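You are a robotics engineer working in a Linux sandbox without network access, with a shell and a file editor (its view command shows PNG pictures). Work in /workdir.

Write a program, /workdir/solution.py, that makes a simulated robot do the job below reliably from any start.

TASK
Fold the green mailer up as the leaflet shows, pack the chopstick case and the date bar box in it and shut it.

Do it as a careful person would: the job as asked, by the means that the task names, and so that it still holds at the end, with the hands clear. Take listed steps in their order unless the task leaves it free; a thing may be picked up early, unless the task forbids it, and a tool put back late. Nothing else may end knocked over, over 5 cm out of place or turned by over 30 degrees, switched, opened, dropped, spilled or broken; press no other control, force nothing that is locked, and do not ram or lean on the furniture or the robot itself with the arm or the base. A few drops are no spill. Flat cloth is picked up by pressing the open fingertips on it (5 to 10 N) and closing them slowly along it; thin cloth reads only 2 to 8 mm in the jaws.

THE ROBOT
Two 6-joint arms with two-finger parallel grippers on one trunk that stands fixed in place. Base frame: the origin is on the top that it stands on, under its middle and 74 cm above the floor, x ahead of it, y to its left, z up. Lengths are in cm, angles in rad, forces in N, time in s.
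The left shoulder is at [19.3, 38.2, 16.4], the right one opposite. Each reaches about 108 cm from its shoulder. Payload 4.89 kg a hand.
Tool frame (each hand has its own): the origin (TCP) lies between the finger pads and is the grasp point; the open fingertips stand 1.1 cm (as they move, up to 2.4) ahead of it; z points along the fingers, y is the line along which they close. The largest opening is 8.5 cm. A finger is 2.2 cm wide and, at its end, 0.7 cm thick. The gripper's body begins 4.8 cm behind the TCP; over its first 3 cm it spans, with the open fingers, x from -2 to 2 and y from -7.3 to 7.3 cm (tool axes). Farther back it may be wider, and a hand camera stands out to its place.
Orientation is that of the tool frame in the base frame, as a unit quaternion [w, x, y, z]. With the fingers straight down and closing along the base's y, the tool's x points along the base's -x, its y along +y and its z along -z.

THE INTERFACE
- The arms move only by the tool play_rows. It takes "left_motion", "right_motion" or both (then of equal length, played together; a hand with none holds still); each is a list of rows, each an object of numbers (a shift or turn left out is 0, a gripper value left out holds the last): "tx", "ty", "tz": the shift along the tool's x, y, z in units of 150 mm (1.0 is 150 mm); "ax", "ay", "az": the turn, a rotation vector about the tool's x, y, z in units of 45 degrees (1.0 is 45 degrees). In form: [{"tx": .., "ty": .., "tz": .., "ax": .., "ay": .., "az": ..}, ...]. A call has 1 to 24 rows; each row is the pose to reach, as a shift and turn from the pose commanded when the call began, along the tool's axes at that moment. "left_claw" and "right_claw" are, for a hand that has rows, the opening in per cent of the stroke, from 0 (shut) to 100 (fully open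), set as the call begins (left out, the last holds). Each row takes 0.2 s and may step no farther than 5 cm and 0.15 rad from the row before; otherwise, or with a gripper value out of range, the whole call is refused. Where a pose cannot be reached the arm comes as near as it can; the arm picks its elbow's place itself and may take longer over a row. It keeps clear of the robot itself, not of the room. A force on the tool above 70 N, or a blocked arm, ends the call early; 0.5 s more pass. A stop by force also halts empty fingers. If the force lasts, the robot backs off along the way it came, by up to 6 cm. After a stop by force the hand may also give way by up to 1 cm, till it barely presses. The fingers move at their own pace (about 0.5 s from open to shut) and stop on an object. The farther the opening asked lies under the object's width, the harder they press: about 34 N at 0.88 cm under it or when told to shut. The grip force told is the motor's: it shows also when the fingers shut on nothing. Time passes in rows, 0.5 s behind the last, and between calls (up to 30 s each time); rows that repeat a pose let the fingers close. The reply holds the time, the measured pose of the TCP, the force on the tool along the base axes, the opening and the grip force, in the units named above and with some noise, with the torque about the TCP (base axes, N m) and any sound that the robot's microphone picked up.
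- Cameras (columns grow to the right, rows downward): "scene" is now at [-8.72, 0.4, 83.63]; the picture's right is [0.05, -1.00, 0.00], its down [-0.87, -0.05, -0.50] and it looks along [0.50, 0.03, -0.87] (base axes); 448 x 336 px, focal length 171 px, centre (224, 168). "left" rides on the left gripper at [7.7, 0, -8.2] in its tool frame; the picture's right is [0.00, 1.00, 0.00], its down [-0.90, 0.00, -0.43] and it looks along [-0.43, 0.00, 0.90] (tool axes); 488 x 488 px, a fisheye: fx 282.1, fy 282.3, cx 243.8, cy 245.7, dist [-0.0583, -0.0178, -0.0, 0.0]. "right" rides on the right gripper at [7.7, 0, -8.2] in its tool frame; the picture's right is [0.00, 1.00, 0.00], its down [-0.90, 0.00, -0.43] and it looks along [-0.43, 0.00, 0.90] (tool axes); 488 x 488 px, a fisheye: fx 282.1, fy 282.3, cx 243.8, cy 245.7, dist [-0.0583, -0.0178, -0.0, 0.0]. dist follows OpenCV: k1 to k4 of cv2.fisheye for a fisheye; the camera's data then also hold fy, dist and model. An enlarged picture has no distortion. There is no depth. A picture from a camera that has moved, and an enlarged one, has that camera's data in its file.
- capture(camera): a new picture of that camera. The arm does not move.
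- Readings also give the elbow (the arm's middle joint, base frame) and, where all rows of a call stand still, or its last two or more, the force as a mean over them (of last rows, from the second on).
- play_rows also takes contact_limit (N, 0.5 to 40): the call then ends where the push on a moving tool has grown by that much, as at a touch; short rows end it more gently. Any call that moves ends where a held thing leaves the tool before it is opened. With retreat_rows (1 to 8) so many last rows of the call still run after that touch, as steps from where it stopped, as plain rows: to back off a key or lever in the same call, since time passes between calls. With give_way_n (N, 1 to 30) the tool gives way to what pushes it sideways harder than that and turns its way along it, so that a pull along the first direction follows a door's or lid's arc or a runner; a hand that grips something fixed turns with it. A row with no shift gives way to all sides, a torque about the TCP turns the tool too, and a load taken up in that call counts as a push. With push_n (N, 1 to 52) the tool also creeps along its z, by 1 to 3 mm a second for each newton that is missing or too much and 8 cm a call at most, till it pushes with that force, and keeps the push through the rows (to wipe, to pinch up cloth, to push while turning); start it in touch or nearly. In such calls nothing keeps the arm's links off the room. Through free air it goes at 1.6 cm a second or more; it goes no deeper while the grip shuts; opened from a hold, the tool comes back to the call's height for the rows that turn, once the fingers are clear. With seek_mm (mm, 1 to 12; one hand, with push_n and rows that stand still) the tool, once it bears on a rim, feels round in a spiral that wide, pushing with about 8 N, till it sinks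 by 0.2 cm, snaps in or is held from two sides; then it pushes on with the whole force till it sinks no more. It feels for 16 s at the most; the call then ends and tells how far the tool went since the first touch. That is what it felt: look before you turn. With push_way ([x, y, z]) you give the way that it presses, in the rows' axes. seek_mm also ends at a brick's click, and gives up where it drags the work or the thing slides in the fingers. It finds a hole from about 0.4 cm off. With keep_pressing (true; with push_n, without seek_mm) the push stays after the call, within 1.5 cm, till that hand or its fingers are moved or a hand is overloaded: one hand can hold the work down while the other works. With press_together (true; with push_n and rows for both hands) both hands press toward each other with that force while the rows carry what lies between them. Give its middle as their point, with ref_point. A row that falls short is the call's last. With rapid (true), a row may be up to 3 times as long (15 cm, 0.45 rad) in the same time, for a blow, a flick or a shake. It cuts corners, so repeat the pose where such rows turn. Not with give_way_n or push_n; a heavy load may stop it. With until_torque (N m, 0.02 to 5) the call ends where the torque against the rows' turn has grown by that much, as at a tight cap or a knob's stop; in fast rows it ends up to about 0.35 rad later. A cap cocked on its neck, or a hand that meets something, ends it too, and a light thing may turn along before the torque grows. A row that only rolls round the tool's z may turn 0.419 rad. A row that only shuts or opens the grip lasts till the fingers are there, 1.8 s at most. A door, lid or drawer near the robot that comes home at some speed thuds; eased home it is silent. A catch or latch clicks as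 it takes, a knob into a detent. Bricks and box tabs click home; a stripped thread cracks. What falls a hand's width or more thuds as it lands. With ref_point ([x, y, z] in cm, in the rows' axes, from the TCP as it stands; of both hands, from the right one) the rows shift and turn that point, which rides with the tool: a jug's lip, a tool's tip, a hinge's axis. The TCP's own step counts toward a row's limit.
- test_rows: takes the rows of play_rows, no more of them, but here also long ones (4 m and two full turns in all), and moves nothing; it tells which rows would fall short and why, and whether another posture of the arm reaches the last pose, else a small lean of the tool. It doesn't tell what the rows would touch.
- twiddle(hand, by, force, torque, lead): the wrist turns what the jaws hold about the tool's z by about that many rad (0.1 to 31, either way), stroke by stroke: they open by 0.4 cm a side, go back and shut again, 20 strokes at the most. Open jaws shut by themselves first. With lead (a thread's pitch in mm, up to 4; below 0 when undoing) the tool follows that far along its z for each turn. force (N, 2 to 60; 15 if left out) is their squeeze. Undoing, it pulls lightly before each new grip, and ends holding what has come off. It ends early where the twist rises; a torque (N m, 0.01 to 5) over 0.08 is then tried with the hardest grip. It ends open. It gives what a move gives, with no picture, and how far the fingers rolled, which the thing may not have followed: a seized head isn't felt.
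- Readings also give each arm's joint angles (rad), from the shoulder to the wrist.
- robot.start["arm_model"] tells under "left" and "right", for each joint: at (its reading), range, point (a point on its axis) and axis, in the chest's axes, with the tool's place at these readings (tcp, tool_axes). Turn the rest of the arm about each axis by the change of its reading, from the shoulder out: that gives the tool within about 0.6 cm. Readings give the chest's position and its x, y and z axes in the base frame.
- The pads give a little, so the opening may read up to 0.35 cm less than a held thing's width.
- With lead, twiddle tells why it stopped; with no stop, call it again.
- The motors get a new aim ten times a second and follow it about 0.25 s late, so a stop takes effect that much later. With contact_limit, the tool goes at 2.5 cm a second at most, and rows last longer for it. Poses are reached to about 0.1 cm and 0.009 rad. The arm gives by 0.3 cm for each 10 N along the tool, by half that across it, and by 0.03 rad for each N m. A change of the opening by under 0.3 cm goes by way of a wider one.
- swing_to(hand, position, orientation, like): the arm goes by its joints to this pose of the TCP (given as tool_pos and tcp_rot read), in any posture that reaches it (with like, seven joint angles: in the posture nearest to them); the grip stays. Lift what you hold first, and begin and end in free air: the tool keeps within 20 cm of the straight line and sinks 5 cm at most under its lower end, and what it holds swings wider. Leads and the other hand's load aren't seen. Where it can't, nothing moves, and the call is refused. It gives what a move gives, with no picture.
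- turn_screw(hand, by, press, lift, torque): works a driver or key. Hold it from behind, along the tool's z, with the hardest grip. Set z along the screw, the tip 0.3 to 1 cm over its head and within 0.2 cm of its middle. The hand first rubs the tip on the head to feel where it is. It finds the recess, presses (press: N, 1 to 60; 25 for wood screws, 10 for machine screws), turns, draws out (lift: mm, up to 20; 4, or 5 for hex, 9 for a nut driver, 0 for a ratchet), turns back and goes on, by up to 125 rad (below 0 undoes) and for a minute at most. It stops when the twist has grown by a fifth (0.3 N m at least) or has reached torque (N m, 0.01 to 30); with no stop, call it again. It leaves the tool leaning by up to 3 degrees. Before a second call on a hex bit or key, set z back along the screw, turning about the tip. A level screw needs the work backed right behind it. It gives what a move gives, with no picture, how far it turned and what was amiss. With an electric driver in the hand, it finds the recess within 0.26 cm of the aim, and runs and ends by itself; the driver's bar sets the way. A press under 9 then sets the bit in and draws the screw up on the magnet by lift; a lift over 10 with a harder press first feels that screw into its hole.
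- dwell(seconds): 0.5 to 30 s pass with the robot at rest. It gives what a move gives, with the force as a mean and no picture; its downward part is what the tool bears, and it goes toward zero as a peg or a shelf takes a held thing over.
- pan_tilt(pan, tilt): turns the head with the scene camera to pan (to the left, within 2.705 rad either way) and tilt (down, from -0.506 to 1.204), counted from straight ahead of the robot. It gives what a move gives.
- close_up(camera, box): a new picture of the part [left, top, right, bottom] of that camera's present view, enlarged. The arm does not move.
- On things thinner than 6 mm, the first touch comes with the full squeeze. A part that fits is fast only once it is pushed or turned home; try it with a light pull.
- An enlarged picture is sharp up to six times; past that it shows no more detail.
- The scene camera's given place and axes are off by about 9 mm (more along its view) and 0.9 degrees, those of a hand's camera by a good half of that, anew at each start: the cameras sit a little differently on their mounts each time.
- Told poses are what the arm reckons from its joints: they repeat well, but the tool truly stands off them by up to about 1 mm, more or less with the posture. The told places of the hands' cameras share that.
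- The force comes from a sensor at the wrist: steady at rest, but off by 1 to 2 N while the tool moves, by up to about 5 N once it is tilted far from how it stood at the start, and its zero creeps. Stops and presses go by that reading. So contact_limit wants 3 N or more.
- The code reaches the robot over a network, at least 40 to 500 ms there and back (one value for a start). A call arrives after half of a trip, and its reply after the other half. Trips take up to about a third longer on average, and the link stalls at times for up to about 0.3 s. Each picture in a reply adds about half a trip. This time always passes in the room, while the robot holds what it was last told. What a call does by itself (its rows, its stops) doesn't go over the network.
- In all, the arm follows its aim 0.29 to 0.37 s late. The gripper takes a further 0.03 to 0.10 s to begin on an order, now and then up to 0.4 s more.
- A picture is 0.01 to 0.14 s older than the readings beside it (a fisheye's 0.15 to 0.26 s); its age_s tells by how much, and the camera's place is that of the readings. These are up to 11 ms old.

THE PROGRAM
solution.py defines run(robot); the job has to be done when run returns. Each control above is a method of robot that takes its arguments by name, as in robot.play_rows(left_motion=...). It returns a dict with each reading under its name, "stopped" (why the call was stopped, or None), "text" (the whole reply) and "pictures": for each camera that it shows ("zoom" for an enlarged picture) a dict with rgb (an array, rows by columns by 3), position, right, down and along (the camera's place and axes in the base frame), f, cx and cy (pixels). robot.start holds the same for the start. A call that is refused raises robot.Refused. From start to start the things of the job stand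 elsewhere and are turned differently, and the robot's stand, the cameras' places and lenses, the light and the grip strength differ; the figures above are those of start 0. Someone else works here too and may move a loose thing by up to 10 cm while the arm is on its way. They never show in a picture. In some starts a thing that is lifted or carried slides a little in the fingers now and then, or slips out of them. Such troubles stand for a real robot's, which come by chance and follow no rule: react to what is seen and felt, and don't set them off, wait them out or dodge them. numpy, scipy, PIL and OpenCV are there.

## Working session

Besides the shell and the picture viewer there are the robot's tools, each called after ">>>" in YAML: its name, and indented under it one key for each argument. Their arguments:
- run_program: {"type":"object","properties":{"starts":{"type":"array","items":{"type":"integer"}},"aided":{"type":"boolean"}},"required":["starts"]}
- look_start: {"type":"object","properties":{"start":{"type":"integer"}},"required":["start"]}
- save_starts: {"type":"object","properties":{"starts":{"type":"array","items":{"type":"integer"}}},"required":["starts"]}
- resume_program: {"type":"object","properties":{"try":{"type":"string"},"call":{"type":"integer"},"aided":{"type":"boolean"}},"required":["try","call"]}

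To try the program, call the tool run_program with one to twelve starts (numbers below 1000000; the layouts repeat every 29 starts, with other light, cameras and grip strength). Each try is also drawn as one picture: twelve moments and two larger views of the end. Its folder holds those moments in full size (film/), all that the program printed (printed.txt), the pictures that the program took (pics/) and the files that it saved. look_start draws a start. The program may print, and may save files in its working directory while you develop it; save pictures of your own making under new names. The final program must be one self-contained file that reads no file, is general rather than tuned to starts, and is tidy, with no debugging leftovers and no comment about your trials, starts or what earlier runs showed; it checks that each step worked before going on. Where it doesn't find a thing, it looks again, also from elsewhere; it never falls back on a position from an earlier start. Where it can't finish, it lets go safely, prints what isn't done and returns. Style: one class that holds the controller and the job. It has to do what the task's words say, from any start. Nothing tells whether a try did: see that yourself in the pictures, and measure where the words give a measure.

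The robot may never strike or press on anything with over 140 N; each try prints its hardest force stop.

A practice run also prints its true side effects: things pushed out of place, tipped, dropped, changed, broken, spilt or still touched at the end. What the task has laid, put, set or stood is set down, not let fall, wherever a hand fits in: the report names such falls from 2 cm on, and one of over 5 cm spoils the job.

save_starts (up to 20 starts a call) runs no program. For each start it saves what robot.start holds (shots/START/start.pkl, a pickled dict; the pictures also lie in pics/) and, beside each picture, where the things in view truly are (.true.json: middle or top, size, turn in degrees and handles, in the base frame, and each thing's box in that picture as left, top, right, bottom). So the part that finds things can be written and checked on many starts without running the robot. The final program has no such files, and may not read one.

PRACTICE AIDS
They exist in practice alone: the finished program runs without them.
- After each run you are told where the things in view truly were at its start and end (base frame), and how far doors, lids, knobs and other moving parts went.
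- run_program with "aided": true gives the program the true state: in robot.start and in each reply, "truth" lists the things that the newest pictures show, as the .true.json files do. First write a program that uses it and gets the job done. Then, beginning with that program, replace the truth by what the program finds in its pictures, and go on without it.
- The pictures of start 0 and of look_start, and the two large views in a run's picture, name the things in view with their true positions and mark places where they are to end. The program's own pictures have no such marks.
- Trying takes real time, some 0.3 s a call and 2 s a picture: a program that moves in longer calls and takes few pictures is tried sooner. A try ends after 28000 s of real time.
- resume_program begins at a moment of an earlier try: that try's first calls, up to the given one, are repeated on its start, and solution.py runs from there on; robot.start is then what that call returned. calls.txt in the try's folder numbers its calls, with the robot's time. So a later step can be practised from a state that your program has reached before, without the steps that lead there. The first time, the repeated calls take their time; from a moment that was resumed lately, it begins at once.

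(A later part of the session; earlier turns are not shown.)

```bash
cd /workdir; cat dev/b_arms.py
```

```text
class Job:
    def __init__(self, robot):
        self.robot = robot
        self.reply = robot.start
        self.model = robot.start["arm_model"]
        self.chest = np.array(robot.start["chest position"], float)
        self.aim = {hand: self.pose(hand) for hand in HANDS}
        self.heard = ""
        self.mounts = {(camera, k): 0.0 for camera in ("scene", *HANDS) for k in range(6)}
        self.head = robot.start["pictures"]["scene"]
        self.mailer = make_mailer()
        self.folds = self.mailer.state
        self.bar = make_item("the date bar box", "yellow", 10.5, 4.6, 2.0)
        self.case = make_item("the chopstick case", "red", 14.0, 3.4, 1.9)
        self.table_front = None

    @staticmethod
    def must(done, what):
        if not done:
            raise Trouble(what)

    # ---- the arms

    def pose(self, hand):
        w, x, y, z = self.reply[hand + "_tcp_rot"]
        return np.array(self.reply[hand + "_tool_pos"], float), Rotation.from_quat([x, y, z, w]).as_matrix()

    def opening(self, hand):
        return self.reply[hand + "_gripper_width"]

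    def foot(self, hand):
        return np.array([*(self.chest + self.model[hand]["point"][0])[:2], 0.0])

    def forward(self, hand, joints):
        """The TCP's pose, and each joint's point and axis, at these joint angles."""
        arm = self.model[hand]
        R, t, points, ways = np.eye(3), self.chest, [], []
        for angle, at, point, axis in zip(joints, arm["at"], np.array(arm["point"]), np.array(arm["axis"])):
            points.append(R @ point + t)
            ways.append(R @ axis)
            turn = cv2.Rodrigues(axis * (angle - at))[0]
            R, t = R @ turn, t + R @ (point - turn @ point)
        return R @ arm["tcp"] + t, R @ np.array(arm["tool_axes"]).T, np.array(points), np.array(ways)

    def follow(self, hand, poses, joints=None):
        """The joint angles at each of these poses in turn."""
        joints = np.array(self.reply[hand + "_joint angles"] if joints is None else joints, float)
        track = []
        for goal, turned in poses:
            for _ in range(12):
                p, R, points, ways = self.forward(hand, joints)
                miss = np.r_[goal - p, 30 * rotvec(turned @ R.T)]
                if np.linalg.norm(miss) < 0.05:
                    break
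                J = np.hstack([np.cross(ways, p - points), 30 * ways]).T
                joints = joints + np.clip(J.T @ np.linalg.solve(J @ J.T + 0.3 * np.eye(6), miss), -0.4, 0.4)
            track.append(joints)
        return track

    def route(self, hand, stops, step=4.8):
        """Poses from the hand's aim through these stops, rolling the way that the wrist's range allows."""
        path, last, joints = [], self.aim[hand], None
        for stop in stops:
            options = []
            for long_way in (False, True):
                leg = line(last, stop, step, long_way=long_way)
                options.append((leg, self.follow(hand, leg, joints)[-1]))
                if abs(options[0][1][6]) < ROLL_RANGE + 0.05:
                    break
            leg, joints = min(options, key=lambda option: abs(option[1][6]))
            path, last = path + leg, stop
        return path

    def over(self, hand, stops, height):
        """Poses that go up to a height, round the arm's own foot, down to the first stop and on through the rest."""
        ends = [(np.r_[p[:2], max(p[2], height)], R) for p, R in (self.aim[hand], stops[0])]
        rise = line(self.aim[hand], ends[0])
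        across, foot = self.route(hand, ends)[len(rise):], self.foot(hand)
        radii = [np.linalg.norm((p - foot)[:2]) for p, _ in ends]
        for k, (p, R) in enumerate(across):
            out = (p - foot) * [1, 1, 0]
            least = min(np.interp(k + 1, [0, len(across)], radii), CLEAR_OF_FOOT)
            across[k] = p + unit(out) * max(least - np.linalg.norm(out), 0), R
        path = (rise if ends[0][0][2] > self.aim[hand][0][2] else []) + across
        for stop in stops:
            if np.linalg.norm(stop[0] - path[-1][0]) > 1e-6 or not np.allclose(stop[1], path[-1][1]):
                path += line(path[-1], stop)
        return path

    def rows(self, hand, poses):
        p0, R0 = self.aim[hand]
        keys = ("tx", "ty", "tz", "ax", "ay", "az")
        return [dict(zip(keys, map(float, np.r_[R0.T @ (p - p0) / 15, rotvec(R0.T @ R) / (np.pi / 4)]))) for p, R in poses]

    def take_reply(self, reply):
        self.reply = reply
        self.heard += str(reply.get("heard", ""))

    def play(self, paths, width=None, **options):
        """Play paths (hand: poses) together. False if a stop or the arm's reach ended them."""
        todo = {}
        for hand, path in paths.items():
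            todo[hand] = [row for a, b in zip([self.aim[hand], *path], path) for row in line(a, b, 4.95, 0.148)]
        count = max(map(len, todo.values()))
        todo = {hand: path + path[-1:] * (count - len(path)) for hand, path in todo.items()}
        claws = {} if width is None else {hand + "_claw": float(np.clip(100 * width / STROKE, 0, 100)) for hand in paths}
        while count:
            n = min(count, 20 if count > 24 else 24)
            while any(np.linalg.norm(rotvec(self.aim[h][1].T @ R)) > 2.9 for h in todo for _, R in todo[h][:n]):
                n -= 1
            motions = {hand + "_motion": self.rows(hand, path[:n]) for hand, path in todo.items()}
            self.take_reply(self.robot.play_rows(**motions, **claws, **options))
            stopped, meant = self.reply["stopped"], dict(self.aim)
            short = [hand for hand in todo if any(key.startswith(hand + " hand out of reach") for key in self.reply)]
            #D self.note(stopped, short)
            for hand in HANDS:
                if stopped or hand in short:
                    self.aim[hand] = self.pose(hand)
                elif hand in todo:
                    self.aim[hand] = todo[hand][n - 1]
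            if stopped and "left the tool" in stopped:
                rest = {hand: [pose] for hand, pose in meant.items()}
                for hand, path in todo.items():
                    done = np.argmin([np.linalg.norm(p - self.aim[hand][0]) for p, _ in path[:n]])
                    rest[hand] = path[min(done + 1, count - 1):]
                return self.play(rest, **options)
            if stopped or short:
                return False
            todo, count, claws = {hand: path[n:] for hand, path in todo.items()}, count - n, {}
        return True

    def go(self, hand, poses, width=None):
        self.must(self.play({hand: list(poses)}, width), "a move of the %s hand was cut short" % hand)

    def go_both(self, paths, width=None):
        self.must(self.play(paths, width), "a move of both hands was cut short")

    def grip(self, hand, width):
        self.go(hand, [self.aim[hand]] * 3, width)

    def reach(self, hand, pose, height=14.0, width=None):
        """Go to a pose by way of a height, and make up for what the arm then stands off its aim."""
        self.go(hand, self.over(hand, [pose], height), width)
        p, R = self.pose(hand)
        if np.linalg.norm(p - pose[0]) > 0.12 or np.linalg.norm(rotvec(R.T @ pose[1])) > 0.012:
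            self.aim[hand] = p, R
            self.go(hand, [pose])

    def rise(self, hand, height, width=None):
        self.go(hand, [shifted(self.aim[hand], UP * max(height - self.aim[hand][0][2], 0))], width)

    def let_go(self, hand, width=2.5, way=9.0):
        """Ease off, open the jaws and draw the fingers straight back."""
        pose = self.pose(hand)
        self.go(hand, [pose])
        self.go(hand, [shifted(pose, -pose[1][:, 2] * d) for d in (0, 0, 0.5, 1.5, 4, way)], width)

    def wait(self, seconds):
        self.take_reply(self.robot.dwell(seconds=seconds))

    def within_reach(self, hand, path):
        """Whether the arm can follow these poses, clear of itself, the mailer and the wall behind."""
        card = points_of(self.mailer)
        card = card[card[:, 2] > 1.0]
        for (p, R), joints in zip(path, self.follow(hand, path)):
            links = self.forward(hand, joints)[2]
            if links[3, 0] < ELBOW_BACK or abs(links[:, 1]).max() > max(SIDE_ROOM, abs(p[1]) + 10) or abs(joints[6]) > ROLL_RANGE + 0.08:
                return False
            for centre, radius in (((0, 0, -1), 4.5), ((0, 0, -7), 7.5), ((7, 0, -9), 4.5), ((0, 0, -15), 6), ((0, 0, -24), 8)):
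                if np.any(np.linalg.norm(card - p - R @ centre, axis=1) < radius):
                    #D print('   model: meets the mailer')
                    return False
        picks = np.unique(np.linspace(0, len(path) - 1, 24).round().astype(int))
        text = self.robot.test_rows(**{hand + "_motion": self.rows(hand, [path[k] for k in picks])})["text"]
        #D if "fall short" in text: print('   ', len(picks), text[:150])
        return "fall short" not in text

    # ---- the mailer's frame

    @property
    def frame(self):
        return spin(UP, self.folds["yaw"])

    def at(self, point):
        return np.array([self.folds["x"], self.folds["y"], 0.0]) + self.frame @ np.asarray(point, float)

    def local(self, points):
        return (points - self.at((0, 0, 0))) @ self.frame

    def tool(self, point, R, part=SHUT_TIP):
        """The TCP's pose that puts this part of the tool on a point, all in the mailer's frame."""
        R = self.frame @ R
        return self.at(point) - R @ np.asarray(part, float), R

    def push(self, hand):
        return self.frame.T @ self.reply[hand + "_contact_force"]

    def hand(self, side):
        return HANDS[int(side * sin(self.folds["yaw"]) < 0)]

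    @staticmethod
    def station(hand, point, fingers, camera):
        """A pose of the left hand in the base frame, or its mirror image for the right hand."""
        mirror = np.array([1, 1 if hand == "left" else -1, 1.0])
        return point * mirror, axes(fingers * mirror, camera * mirror)

    def spread(self, point, fingers, camera):
        self.go_both({hand: self.over(hand, [self.station(hand, point, fingers, camera)], point[2]) for hand in HANDS}, 0)

    def park(self, *sides):
        """Take hands to where they are out of the way and their cameras see the mailer."""
        for hand in map(self.hand, sides):
            pose = self.station(hand, (max(self.folds["x"], BENCH[0]) + 8, 18, 19), DOWN, V)
            self.reach(hand, shifted(pose, V * self.folds["y"]))

    # ---- seeing

    def snap(self, camera):
        reply = self.robot.capture(camera=camera)
        #D self.got(reply)
        return self.as_view(reply["pictures"][camera], camera)

    @staticmethod
    def as_view(picture, camera):
        return {**picture, "position": np.array(picture["position"], float), "camera": camera}

    def zoom(self, thing, margin=7):
        """An enlarged picture of a thing from the head."""
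        points = np.vstack([points_of(thing) + [margin * a, margin * b, 0] for a in (1, -1) for b in (1, -1)])
        pixels = project(self.head, points, self.mounts)
        size = np.array(self.head["rgb"].shape[1::-1])
        box = np.r_[np.clip(pixels.min(0), 0, size - 40), np.clip(pixels.max(0), 40, size)]
        reply = self.robot.close_up(camera="scene", box=[int(value) for value in box])
        #D self.got(reply)
        return self.as_view(reply["pictures"]["zoom"], "scene")

    def search(self, thing, views, xs, ys, yaws):
        """Put a thing where it best covers its colour; how much of it the pictures show there, added up."""
        marks = {name: 0.8 * rim + 0.2 * rim.mean(0) for name, rim in thing.rims.items()}
        body = np.hstack(plates(thing, {**thing.state, **dict.fromkeys(PLACE, 0)}, marks))[1]
        body = body[::max(len(body) // 130, 1)]
        places = np.stack(np.meshgrid(xs, ys, [0.0]), -1).reshape(-1, 1, 3)
        evidence, best = [np.subtract(*shades(view, thing.colour)) for view in views], -np.inf
        for yaw in yaws:
            points = places + body @ spin(UP, yaw).T
            scores = sum(pick(image, project(view, points, self.mounts)).mean(1) for image, view in zip(evidence, views))
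            if scores.max() > best:
                best = scores.max()
                thing.state.update(zip(PLACE, (*places[scores.argmax(), 0, :2], yaw)))
        return best

    def fit(self, thing, views, doubt, reaches=(12, 6, 3)):
        """Fit a thing's outline to pictures; doubt gives each free figure's spread.

        Gives the share of the visible outline that agrees, in the picture where that is least.
        """
        state = {**thing.state, **self.mounts}
        prior, spread = np.array([state[key] for key in doubt]), np.array(list(doubt.values()), float)
        guess = np.zeros(len(doubt))

        def figures(z):
            return {**state, **dict(zip(doubt, prior + z * spread))}

        def misses(z):
            now = figures(z)
            points = np.hstack(plates(thing, now)).reshape(-1, 3)
            off = np.concatenate([((project(view, points[which], now) - spots) * normals).sum(1)
                                  for view, which, spots, normals in seen])
            return np.r_[np.sign(off) * np.sqrt(np.log1p((4 * off / reach) ** 2)), z]
        for reach in reaches:
            now, seen, counts = figures(guess), [], []
            for view in views:
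                which, spots, normals = outline_marks(view, plates(thing, now), now)
                found, spots, denied = find_edges(view, thing.colour, spots, normals, reach)
                seen.append((view, which[found], spots[found], normals[found]))
                counts.append((found.sum(), denied.sum()))
            guess = least_squares(misses, guess, max_nfev=8).x
        now = figures(guess)
        for known in (thing.state, self.mounts):
            known.update({key: now[key] for key in known})
        #D self.counts = [(int(a), int(b)) for a, b in counts]
        return min([found / (found + denied) for found, denied in counts if found + denied > 14], default=0.0)

    def measure(self, views, crease, angles):
        """Keep the angle believed of a crease unless another one explains the pictures clearly better."""
        def cover(angle):
            faces, area = plates(self.mailer, {**self.folds, crease: angle}), 0.0
            for view in views:
                mask = silhouette(view, [project(view, face, self.mounts) for face in faces])
                pixel = np.linalg.norm(self.at((0, 0, 4)) - view["position"]) / view["f"]
                area += (mask * np.subtract(*shades(view, "green"))).sum() * pixel ** 2
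            return area
        believed = self.folds[crease]
        self.folds[crease] = max([believed, *angles], key=lambda angle: cover(angle) - 0.06 * abs(angle - believed))

    def look(self, *creases, hands=HANDS):
        """Find the mailer again, and the angles of these creases. Gives how far it lay from where it was believed."""
        before, believed = points_of(self.mailer), dict(self.folds)
        views = [self.zoom(self.mailer, 12), *map(self.snap, hands)]
        doubt = {"x": 1.0, "y": 1.0, "yaw": 3.0, **{name: 4.0 for name in self.mailer.panels if self.folds[name] > 5}}
        results = []
        for lost in (False, True):
            if lost:
                self.folds.update(believed)
                self.search(self.mailer, views, believed["x"] + sweep(-13, 13, 1), believed["y"] + sweep(-13, 13, 1),
                            believed["yaw"] + sweep(-48, 48, 4))
            self.fit(self.mailer, views, doubt, (12, 6))
            for crease in creases:
                self.measure(views, crease, range(0, 131, 10))
            agreed = self.fit(self.mailer, views, {**doubt, **dict.fromkeys(creases, 8.0)}, (8, 4, 3))
            results.append((agreed, dict(self.folds)))
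            if agreed > 0.8:
                break
        agreed, folds = max(results, key=lambda result: result[0])
        self.folds.update(folds)
        #D self.looked(views, believed, creases, agreed, lost)
        self.must(agreed > 0.45, "the mailer is not as it should be")
        base = len(self.mailer.rims["base"])
        return np.linalg.norm(points_of(self.mailer) - before, axis=1)[:base].max()
```

```bash
cd /workdir; sed -n 1,330p dev/c_job.py
```

```text
    def survey(self):
        """Find the flat blank, and by it how the three cameras sit on their mounts."""
        self.spread((42, 36, 26), DOWN, V)
        self.take_reply(self.robot.pan_tilt(pan=0.0, tilt=1.15))
        for _ in range(3):
            self.mounts, views = dict.fromkeys(self.mounts, 0.0), []
            for point, camera in (((26, 14, 22), U), ((32, 13, 22), -U), ((30, 12, 22), V)):
                self.spread(point, DOWN, camera)
                views += map(self.snap, HANDS)
            self.head = self.snap("scene")
            self.search(self.mailer, [self.head], sweep(2, 44, 2), sweep(-40, 40, 2), range(0, 360, 6))
            views.append(self.zoom(self.mailer, 4))
            self.fit(self.mailer, views[-1:], {"x": 3, "y": 3, "yaw": 6})
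            doubt = {"x": 3, "y": 3, "yaw": 4, **{key: 0.8 if key[0] == "scene" else 0.4 for key in self.mounts}}
            agreed = self.fit(self.mailer, views, doubt, (28, 14, 8, 4, 3))
            #D self.looked(views, self.folds, (), agreed, False)
            if agreed > 0.75:
                self.table_front = points_of(self.mailer)[:, 0].max()
                return
        raise Trouble("the flat mailer was not found")

    def find(self, item):
        """Look for an item from over each arm's foot, and then from elsewhere."""
        for point, fingers in (LOOKOUT, ((38, 22, 24), (-0.5, 0, -0.87)), ((40, 46, 26), (-0.4, 0.3, -0.87))):
            self.spread(point, fingers, -U)
            views = [self.snap(camera) for camera in ("scene", *HANDS)]
            item.state["z"] = 0.0
            shown = self.search(item, views, sweep(-8, 52, 1.2), sweep(-74, 74, 1.2), range(0, 180, 12))
            agreed = self.fit(item, views, {"x": 2, "y": 2, "yaw": 10}, (8, 4, 3))
            #D self.found(item, views, 'find %.2f %.2f' % (shown, agreed))
            if shown > 0.45 and agreed > 0.6:
                return
        raise Trouble(item.name + " was not found")

    # ---- taking and laying the items

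    def lie(self, item):
        """The hand on an item's side, the item's middle, and its ways lengthwise and across, both away from the arm's foot."""
        hand, centre = HANDS[int(item.state["y"] < 0)], np.array([item.state["x"], item.state["y"], 0.0])
        outward = unit(centre - self.foot(hand))
        along, across = spin(UP, item.state["yaw"]).T[:2]
        return hand, centre, along * np.sign(along @ (outward + 0.5 * U)), across * np.sign(across @ outward)

    def room(self, item, centre, along):
        """How far an item that lay there would be from the other things."""
        others = np.vstack([points_of(thing) for thing in (self.mailer, self.bar, self.case) if thing is not item]) - centre
        return np.maximum(abs(others @ along) - item.length / 2, abs(others @ np.cross(UP, along)) - item.width / 2).min()

    def grasp(self, item, way, lean, shift):
        """The TCP's pose that takes an item by its sides, the wrist leaning toward one end."""
        _, centre, along, _ = self.lie(item)
        along = along * np.sign(along @ way)
        back = along * sin(lean) + UP * cos(lean)
        point = centre + along * shift * (item.length / 2 - 3.2) + UP * (0.3 + 1.1 * sin(lean))
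        return point + back * tip(item.width)[2], axes(-back, -along)

    def approach(self, hand, pose):
        """Stops that lead down to a pose from farther out than the arm's own foot."""
        out = (pose[0] - self.foot(hand)) * [1, 1, 0]
        return [shifted(pose, UP * 5 + unit(out) * np.clip(30 - np.linalg.norm(out), 0, 9)), shifted(pose, UP * 3.4), pose]

    def plan(self, item):
        """The gentlest way to take an item that the arm can reach, as (way, lean, shift), or None."""
        hand, centre, along, _ = self.lie(item)
        self.grip(hand, item.width + 2.4)
        for lean, shift in ((PACK_LEAN, 0), (25, 1), (12, 1), (40, 1), (50, 1)):
            for way in (along, -along):
                pose = self.grasp(item, way, lean, shift)
                nearer = shifted(pose, 0.8 * unit(self.foot(hand) - centre))
                if way[0] * sin(lean) > -0.22 and self.within_reach(hand, self.over(hand, self.approach(hand, pose), 14) + [nearer]):
                    #D print('  plan', item.name, hand, way, lean, shift)
                    return way, lean, shift
        return None

    def shove(self, item):
        """Rake or push an item away from the arm's foot, where it lies too near to be taken."""
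        hand, centre, along, across = self.lie(item)
        R = axes(DOWN * cos(40) - across * sin(40), -across)

        def merit(way, distance):
            end = centre + way * distance
            return min(self.room(item, end, along), 2) + 0.2 * min(end[0], 25) + 0.4 * np.linalg.norm(end - self.foot(hand))
        options = [(across, 10, item.width / 2 + 2.3, 7.0)] + [(way, 14, item.length / 2 + 1.6, 0.0) for way in (along, -along)]
        for way, distance, behind, width in sorted(options, key=lambda option: -merit(*option[:2])):
            start = centre - way * behind - across * (0.4 if way is not across else 0) + UP * 1.3 - R @ tip(width), R
            end = shifted(start, way * (distance + 0.9))
            self.grip(hand, width)
            lead, push = self.over(hand, self.approach(hand, start)[:2], 14), line(start, end, 1.2)
            if way[0] > -0.4 and self.within_reach(hand, lead + [start] + push):
                #D print('  shove', item.name, way, width)
                self.go(hand, lead)
                if self.play({hand: [start]}, contact_limit=6):
                    self.play({hand: push}, contact_limit=15)
                #D self.f(hand, 'shoved')
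                self.go(hand, [shifted(self.aim[hand], -way * 0.8), shifted(self.aim[hand], UP * 4 - way * 0.8)])
                return
        raise Trouble(item.name + " is out of reach")

    def holds(self, hand, item):
        return abs(self.opening(hand) - item.width) < 0.45

    def take(self, item, style):
        """Take an item after a last look from close by. The grasp's pose, or None if it isn't in the jaws."""
        hand = self.lie(item)[0]
        stops = self.approach(hand, self.grasp(item, *style))
        self.go(hand, self.over(hand, stops[:2], 14), item.width + 2.4)
        view = self.snap(hand)
        agreed = self.fit(item, [view], {"x": 1, "y": 1, "yaw": 6}, (30, 14, 6))
        #D self.found(item, [view], 'hover %.2f' % agreed)
        pose = self.grasp(item, *style)
        if agreed > 0.6 and np.linalg.norm(pose[0] - stops[2][0]) < 2:
            if self.play({hand: [shifted(pose, UP * 3.2)]}) and self.play({hand: [pose]}, contact_limit=10):
                self.grip(hand, item.width - 0.8)
                #D self.f(hand, 'gripped')
                self.go(hand, [shifted(pose, UP * 1.5)])
                if self.holds(hand, item):
                    self.go(hand, stops[1::-1])
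                    return pose
                self.go(hand, [pose])
                self.grip(hand, item.width + 2.4)
        self.go(hand, stops[1::-1])
        return None

    def set_down(self, hand, pose):
        """Lower what is held till it stands, from a pose's height or a little above it."""
        self.go(hand, [shifted(pose, UP * 1.2)])
        if not self.play({hand: [shifted(pose, UP * h) for h in (0.8, 0.4, 0.1)]}, contact_limit=5):
            self.go(hand, [shifted(self.aim[hand], UP * 0.15)])

    def move_aside(self, item, style):
        """Lay an item lengthwise ahead of its arm's foot, clear of the mailer and easy to take."""
        hand, grasp = self.lie(item)[0], self.take(item, style)
        if grasp is None:
            return
        spots = [np.array([x, y * np.sign(item.state["y"]), 0.0]) for x, y in ((29, 35), (29, 40), (29, 46), (23, 26))]
        spot = max(spots, key=lambda spot: min(self.room(item, spot, U), 3.5))
        item.state.update(x=spot[0], y=spot[1], yaw=0.0)
        pose = self.grasp(item, U, *style[1:])
        self.go(hand, self.over(hand, [shifted(pose, UP * 3)], pose[0][2] + 4))
        self.set_down(hand, pose)
        #D self.f(hand, 'set')
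        self.go(hand, [self.aim[hand]] * 2 + [shifted(pose, UP * 5)], item.width + 2)

    def ready(self, item, clear_bench=False):
        """Find an item, and move it first if it can't be taken as packing needs. Gives the way to take it."""
        for _ in range(6):
            self.find(item)
            x, y = (points_of(item) - [BENCH[0], BENCH[1], 0])[:, :2].T
            in_the_way = clear_bench and np.any((abs(y) < 22) | (abs(y) < 30) & (x > -12))
            style = self.plan(item)
            if style is None:
                self.shove(item)
            elif style[1:] != (PACK_LEAN, 0) or in_the_way:
                self.move_aside(item, style)
            else:
                return style
        raise Trouble(item.name + " could not be taken")

    def pack(self, item, v, bank):
        """Lay an item lengthwise on the mailer's floor."""
        for _ in range(4):
            if self.take(item, self.ready(item)) is not None:
                break
        else:
            raise Trouble(item.name + " could not be taken")
        hand = self.lie(item)[0]
        side = 1 if hand == self.hand(1) else -1
        R = spin(U, -bank) @ leaning(PACK_LEAN * side, 0, -side * U)
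        low = CARD + 0.25 + 1.1 * sin(PACK_LEAN) + item.width / 2 * sin(bank)

        def at(u, v, z):
            return self.tool((u * side, v, z), R, tip(item.width))
        self.reach(hand, at(20, -4, 4), 4.5)
        self.look(hands=())
        self.go(hand, [at(20, -4, 10.5), at(4, -4, 10.5), at(0, -1.8, 10), at(0, -1.6, 6), at(0, v, 3.4)])
        self.set_down(hand, at(0, v, low))
        #D self.f(hand, 'set')
        self.go(hand, [self.aim[hand]] * 3 + [at(0, v, 3.4), at(0, -1.6, 6), at(0, -2.5, 10)], item.width + 0.5)
        #D self.tell(hand)
        return side

    def shove_back(self, side, item):
        """Slide a packed item toward the back wall."""
        hand, R = self.hand(side), leaning(PACK_LEAN * side, 0, -V)

        def at(v, z):
            return self.tool((0, v - 1.1, z), R)
        self.reach(hand, self.tool((0, -6, 10), R), 10, 0)
        self.go(hand, [at(-3.4, 8), at(-3.4, 1.2)])
        #D self.f(hand, 'before')
        self.go(hand, [at(v, 1.2) for v in np.linspace(-3.4, HALF_V - 0.8 - item.width, 6)])
        #D self.f(hand, 'shoved')
        self.go(hand, [at(0, 1.4), at(-2, 4), at(-4, 10)])
        #D self.tell(hand)

    # ---- front and back walls

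    def hold_down(self, hand, u, v, camera, width, force=26.0, lean=0.0):
        """Pin the mailer to the table with the open fingertips; the wrist may lean toward the camera's side."""
        def at(z):
            return self.tool((u, v, CARD + z + 1.1 * sin(lean)), axes(DOWN * cos(lean) - camera * sin(lean), camera), tip(width))
        self.reach(hand, at(0.6), 14, width)
        idle = self.push(hand)[2]
        self.go(hand, self.route(hand, [at(-0.04 * force)], 0.28))
        self.must(self.push(hand)[2] - idle > 0.6 * force, "nothing is under the holding fingers")

    def pry(self, hand, crease, out, length, force, height=14.0):
        """Lift a flat panel by the friction of the shut fingers on its edge."""
        R = axes(DOWN, out)
        roll = self.follow(hand, line(self.aim[hand], self.tool(crease + out * (length + 2), R)))[-1][6]
        twist = np.degrees(np.clip(roll, 0.05 - ROLL_RANGE, ROLL_RANGE - 0.05) - roll)
        R, half = R @ spin(UP, twist), 1.1 * cos(twist) + 0.7 * abs(sin(twist))

        def at(r, z):
            return self.tool(crease + out * (r + half) + UP * z, R)
        self.reach(hand, at(length + 0.8, 0.5), height, 0)
        idle, r = self.push(hand) @ out, length - 0.1
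        self.go(hand, [at(length + d, z) for d, z in ((0.75, 0.25), (0.6, 0.05), (0.4, -0.05), (0.15, -0.05), (-0.1, -0.05))])
        for _ in range(6):
            missing = force - (self.push(hand) @ out - idle)
            if abs(missing) < 0.15 * force:
                break
            r -= GIVE * missing
            self.go(hand, [at(r, -0.05)])
        self.must(abs(missing) < 0.3 * force, "the panel's edge was not felt")
        off = r + GIVE * (force - missing) - length
        self.folds.update(zip("xy", self.at(out * off)))
        r -= off
        self.go(hand, [at(r * cos(a), r * sin(a) - 0.03) for a in (2, 5, 9, 14, 20, 27, 35, 43, 51, 60)])
        #D self.f(hand, 'pried off %.2f twist %.0f' % (off, twist))
        self.go(hand, [at((length + 0.6) * cos(60), (length + 0.6) * sin(60)), at(length + 0.7, length * sin(60))])

    def handle(self, slope=0.0):
        """The right hand's pinch on the upright front wall, with the base sloping up from the back crease."""
        return self.tool((-4, HALF_V * (1 - 2 * cos(slope)), 4 + 2 * HALF_V * sin(slope)), axes(DOWN, -U))

    def pinch_front(self):
        """Sweep the loosened front wall upright with one finger, and pinch it."""
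        def pad(angle, gap=0.0):
            point = -4, -HALF_V - WALL * cos(angle) - 0.15 * sin(angle) - gap + 2.5, min(WALL * sin(angle) - 1.1, 4.0)
            return self.tool(point, axes(DOWN, -U), tip(5))
        self.reach("right", pad(20, 0.6), 9, 5)
        self.go("right", [pad(angle) for angle in sweep(20, 70, 8)] + [self.handle()])
        self.grip("right", 0)
        self.must_pinch("right", "the front wall")
        self.folds["front"] = 90

    def must_pinch(self, hand, what):
        self.must(0.15 < self.opening(hand) < 0.6, what + " is not in the jaws")

    def slide(self, place, hold):
        """Slide the mailer to a place; hold gives the poses of the hands that have it."""
        start = np.array([self.folds[key] for key in PLACE])
        way = np.array(place) - start
        way[2] = wrap(way[2])
        paths = []
        for share in sweep(0, 1, 1 / max(np.hypot(*way[:2]) / 1.2, abs(way[2]) / 2.3, 1)):
            self.folds.update(zip(PLACE, start + way * share))
            paths.append(hold())
        self.go_both({hand: [poses[hand] for poses in paths] for hand in paths[0]})

    def fetch(self):
        """Lift the front wall, and draw the blank to the bench by it."""
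        self.park(-1)
        for _ in range(3):
            self.hold_down("left", 3.5, 2.2, U, 6, lean=np.interp(self.folds["yaw"], [70, 120], [5, 28]))
            if self.look(hands=("right",)) < 0.8:
                break
            self.park(1, -1)
        self.pry("right", np.array([2.5, -HALF_V, 0]), -V, WALL, 12)
        self.pinch_front()
        self.go("left", [shifted(self.aim["left"], UP * 4), shifted(self.aim["left"], UP * 12 + self.frame @ U * 6)])
        self.reach("left", (np.array([42, max(self.folds["y"], 0) + 22, 19]), axes(DOWN, V)))
        self.slide(BENCH, lambda: {"right": self.handle(1.5)})
        #D self.tell()

    def raise_back(self):
        """Break the back crease by tipping the base up on the pinned back wall, then fold it by the lid."""
        R = leaning(0, 25, U)
        front = R[:, 1] * np.sign(-R[1, 1])

        def behind(angle, gap=0.0):
            point = np.array([12.6, HALF_V + 16 * cos(angle) + 0.15 * sin(angle), 0.15 + 16 * sin(angle)])
            return self.tool(point - front * (0.75 + gap), R)
        self.go("right", [self.handle()])
        self.hold_down("left", 5.5, 10.4, V, 6)
        self.go("right", [self.handle(slope) for slope in np.linspace(0, 76, 17)])
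        #D self.f("right", 'base up'); self.tell()
        self.wait(3)
        self.go("right", [self.handle(slope) for slope in np.linspace(76, 30, 8)])
        self.must_pinch("right", "the front wall")
        self.rise("left", 14)
        self.slide((BENCH[0] + 8.5, *BENCH[1:]), lambda: {"right": self.handle(30)})
        self.reach("left", behind(16, 3.2), 20, 0)
        self.go("right", [self.handle(slope) for slope in np.linspace(30, 0, 8)])
        #D self.f("right", 'base 0'); self.tell()
        self.go("left", [behind(16, gap) for gap in (2, 1, 0)])
        lid = np.linspace(16, 90, 18)
        slopes = np.interp(lid, [16, 30, 45, 65, 90], [0, 10, 25, 38, 45])
        self.go_both({"left": [behind(angle) for angle in lid], "right": [self.handle(slope) for slope in slopes]})
        #D self.f("right", 'V'); self.f("left"); self.tell()
        self.wait(6)
        self.go("right", [self.handle(slope) for slope in np.linspace(45, 1.5, 8)])
        self.go("left", [behind(angle) for angle in np.linspace(90, 52, 6)])
        out = shifted(self.aim["left"], self.frame @ U * 3)
        self.go("left", [out, (out[0] + self.frame @ (U * 3 - V), self.frame @ leaning(0, 8, U))])
        self.park(1)
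        self.folds["back"] = 61
        self.slide(BENCH, lambda: {"right": self.handle(1.5)})
        self.go("right", [self.handle()])
        self.must_pinch("right", "the front wall")

    def against(self, crease, out, length, angle):
        """The shut fingers, upright, against a panel that stands at this angle."""
        if angle <= 90:
            r, z = length * cos(angle), length * sin(angle) - 1
        else:
            r, z = (length - 1) * cos(angle), 0.15 + (length - 1) * sin(angle) - 0.3 * cos(angle)
        return self.tool(crease + out * (r + 0.15 * sin(angle) + 1.1) + UP * z, axes(DOWN, out))

    def fold_front(self):
        """Fold the front wall well past upright, so that it stays up."""
        def front(angle):
            return self.against(np.array([-6, -HALF_V, 0]), -V, WALL, angle)
        self.hold_down("left", 5, 3, -V, 6)
        self.go("right", [self.aim["right"]] * 2, 5)
        self.reach("right", front(22), 11, 0)
        self.go("right", [front(angle) for angle in sweep(22, 144, 10)])
        #D self.f("right", 'over'); self.tell()
        self.wait(8)
```

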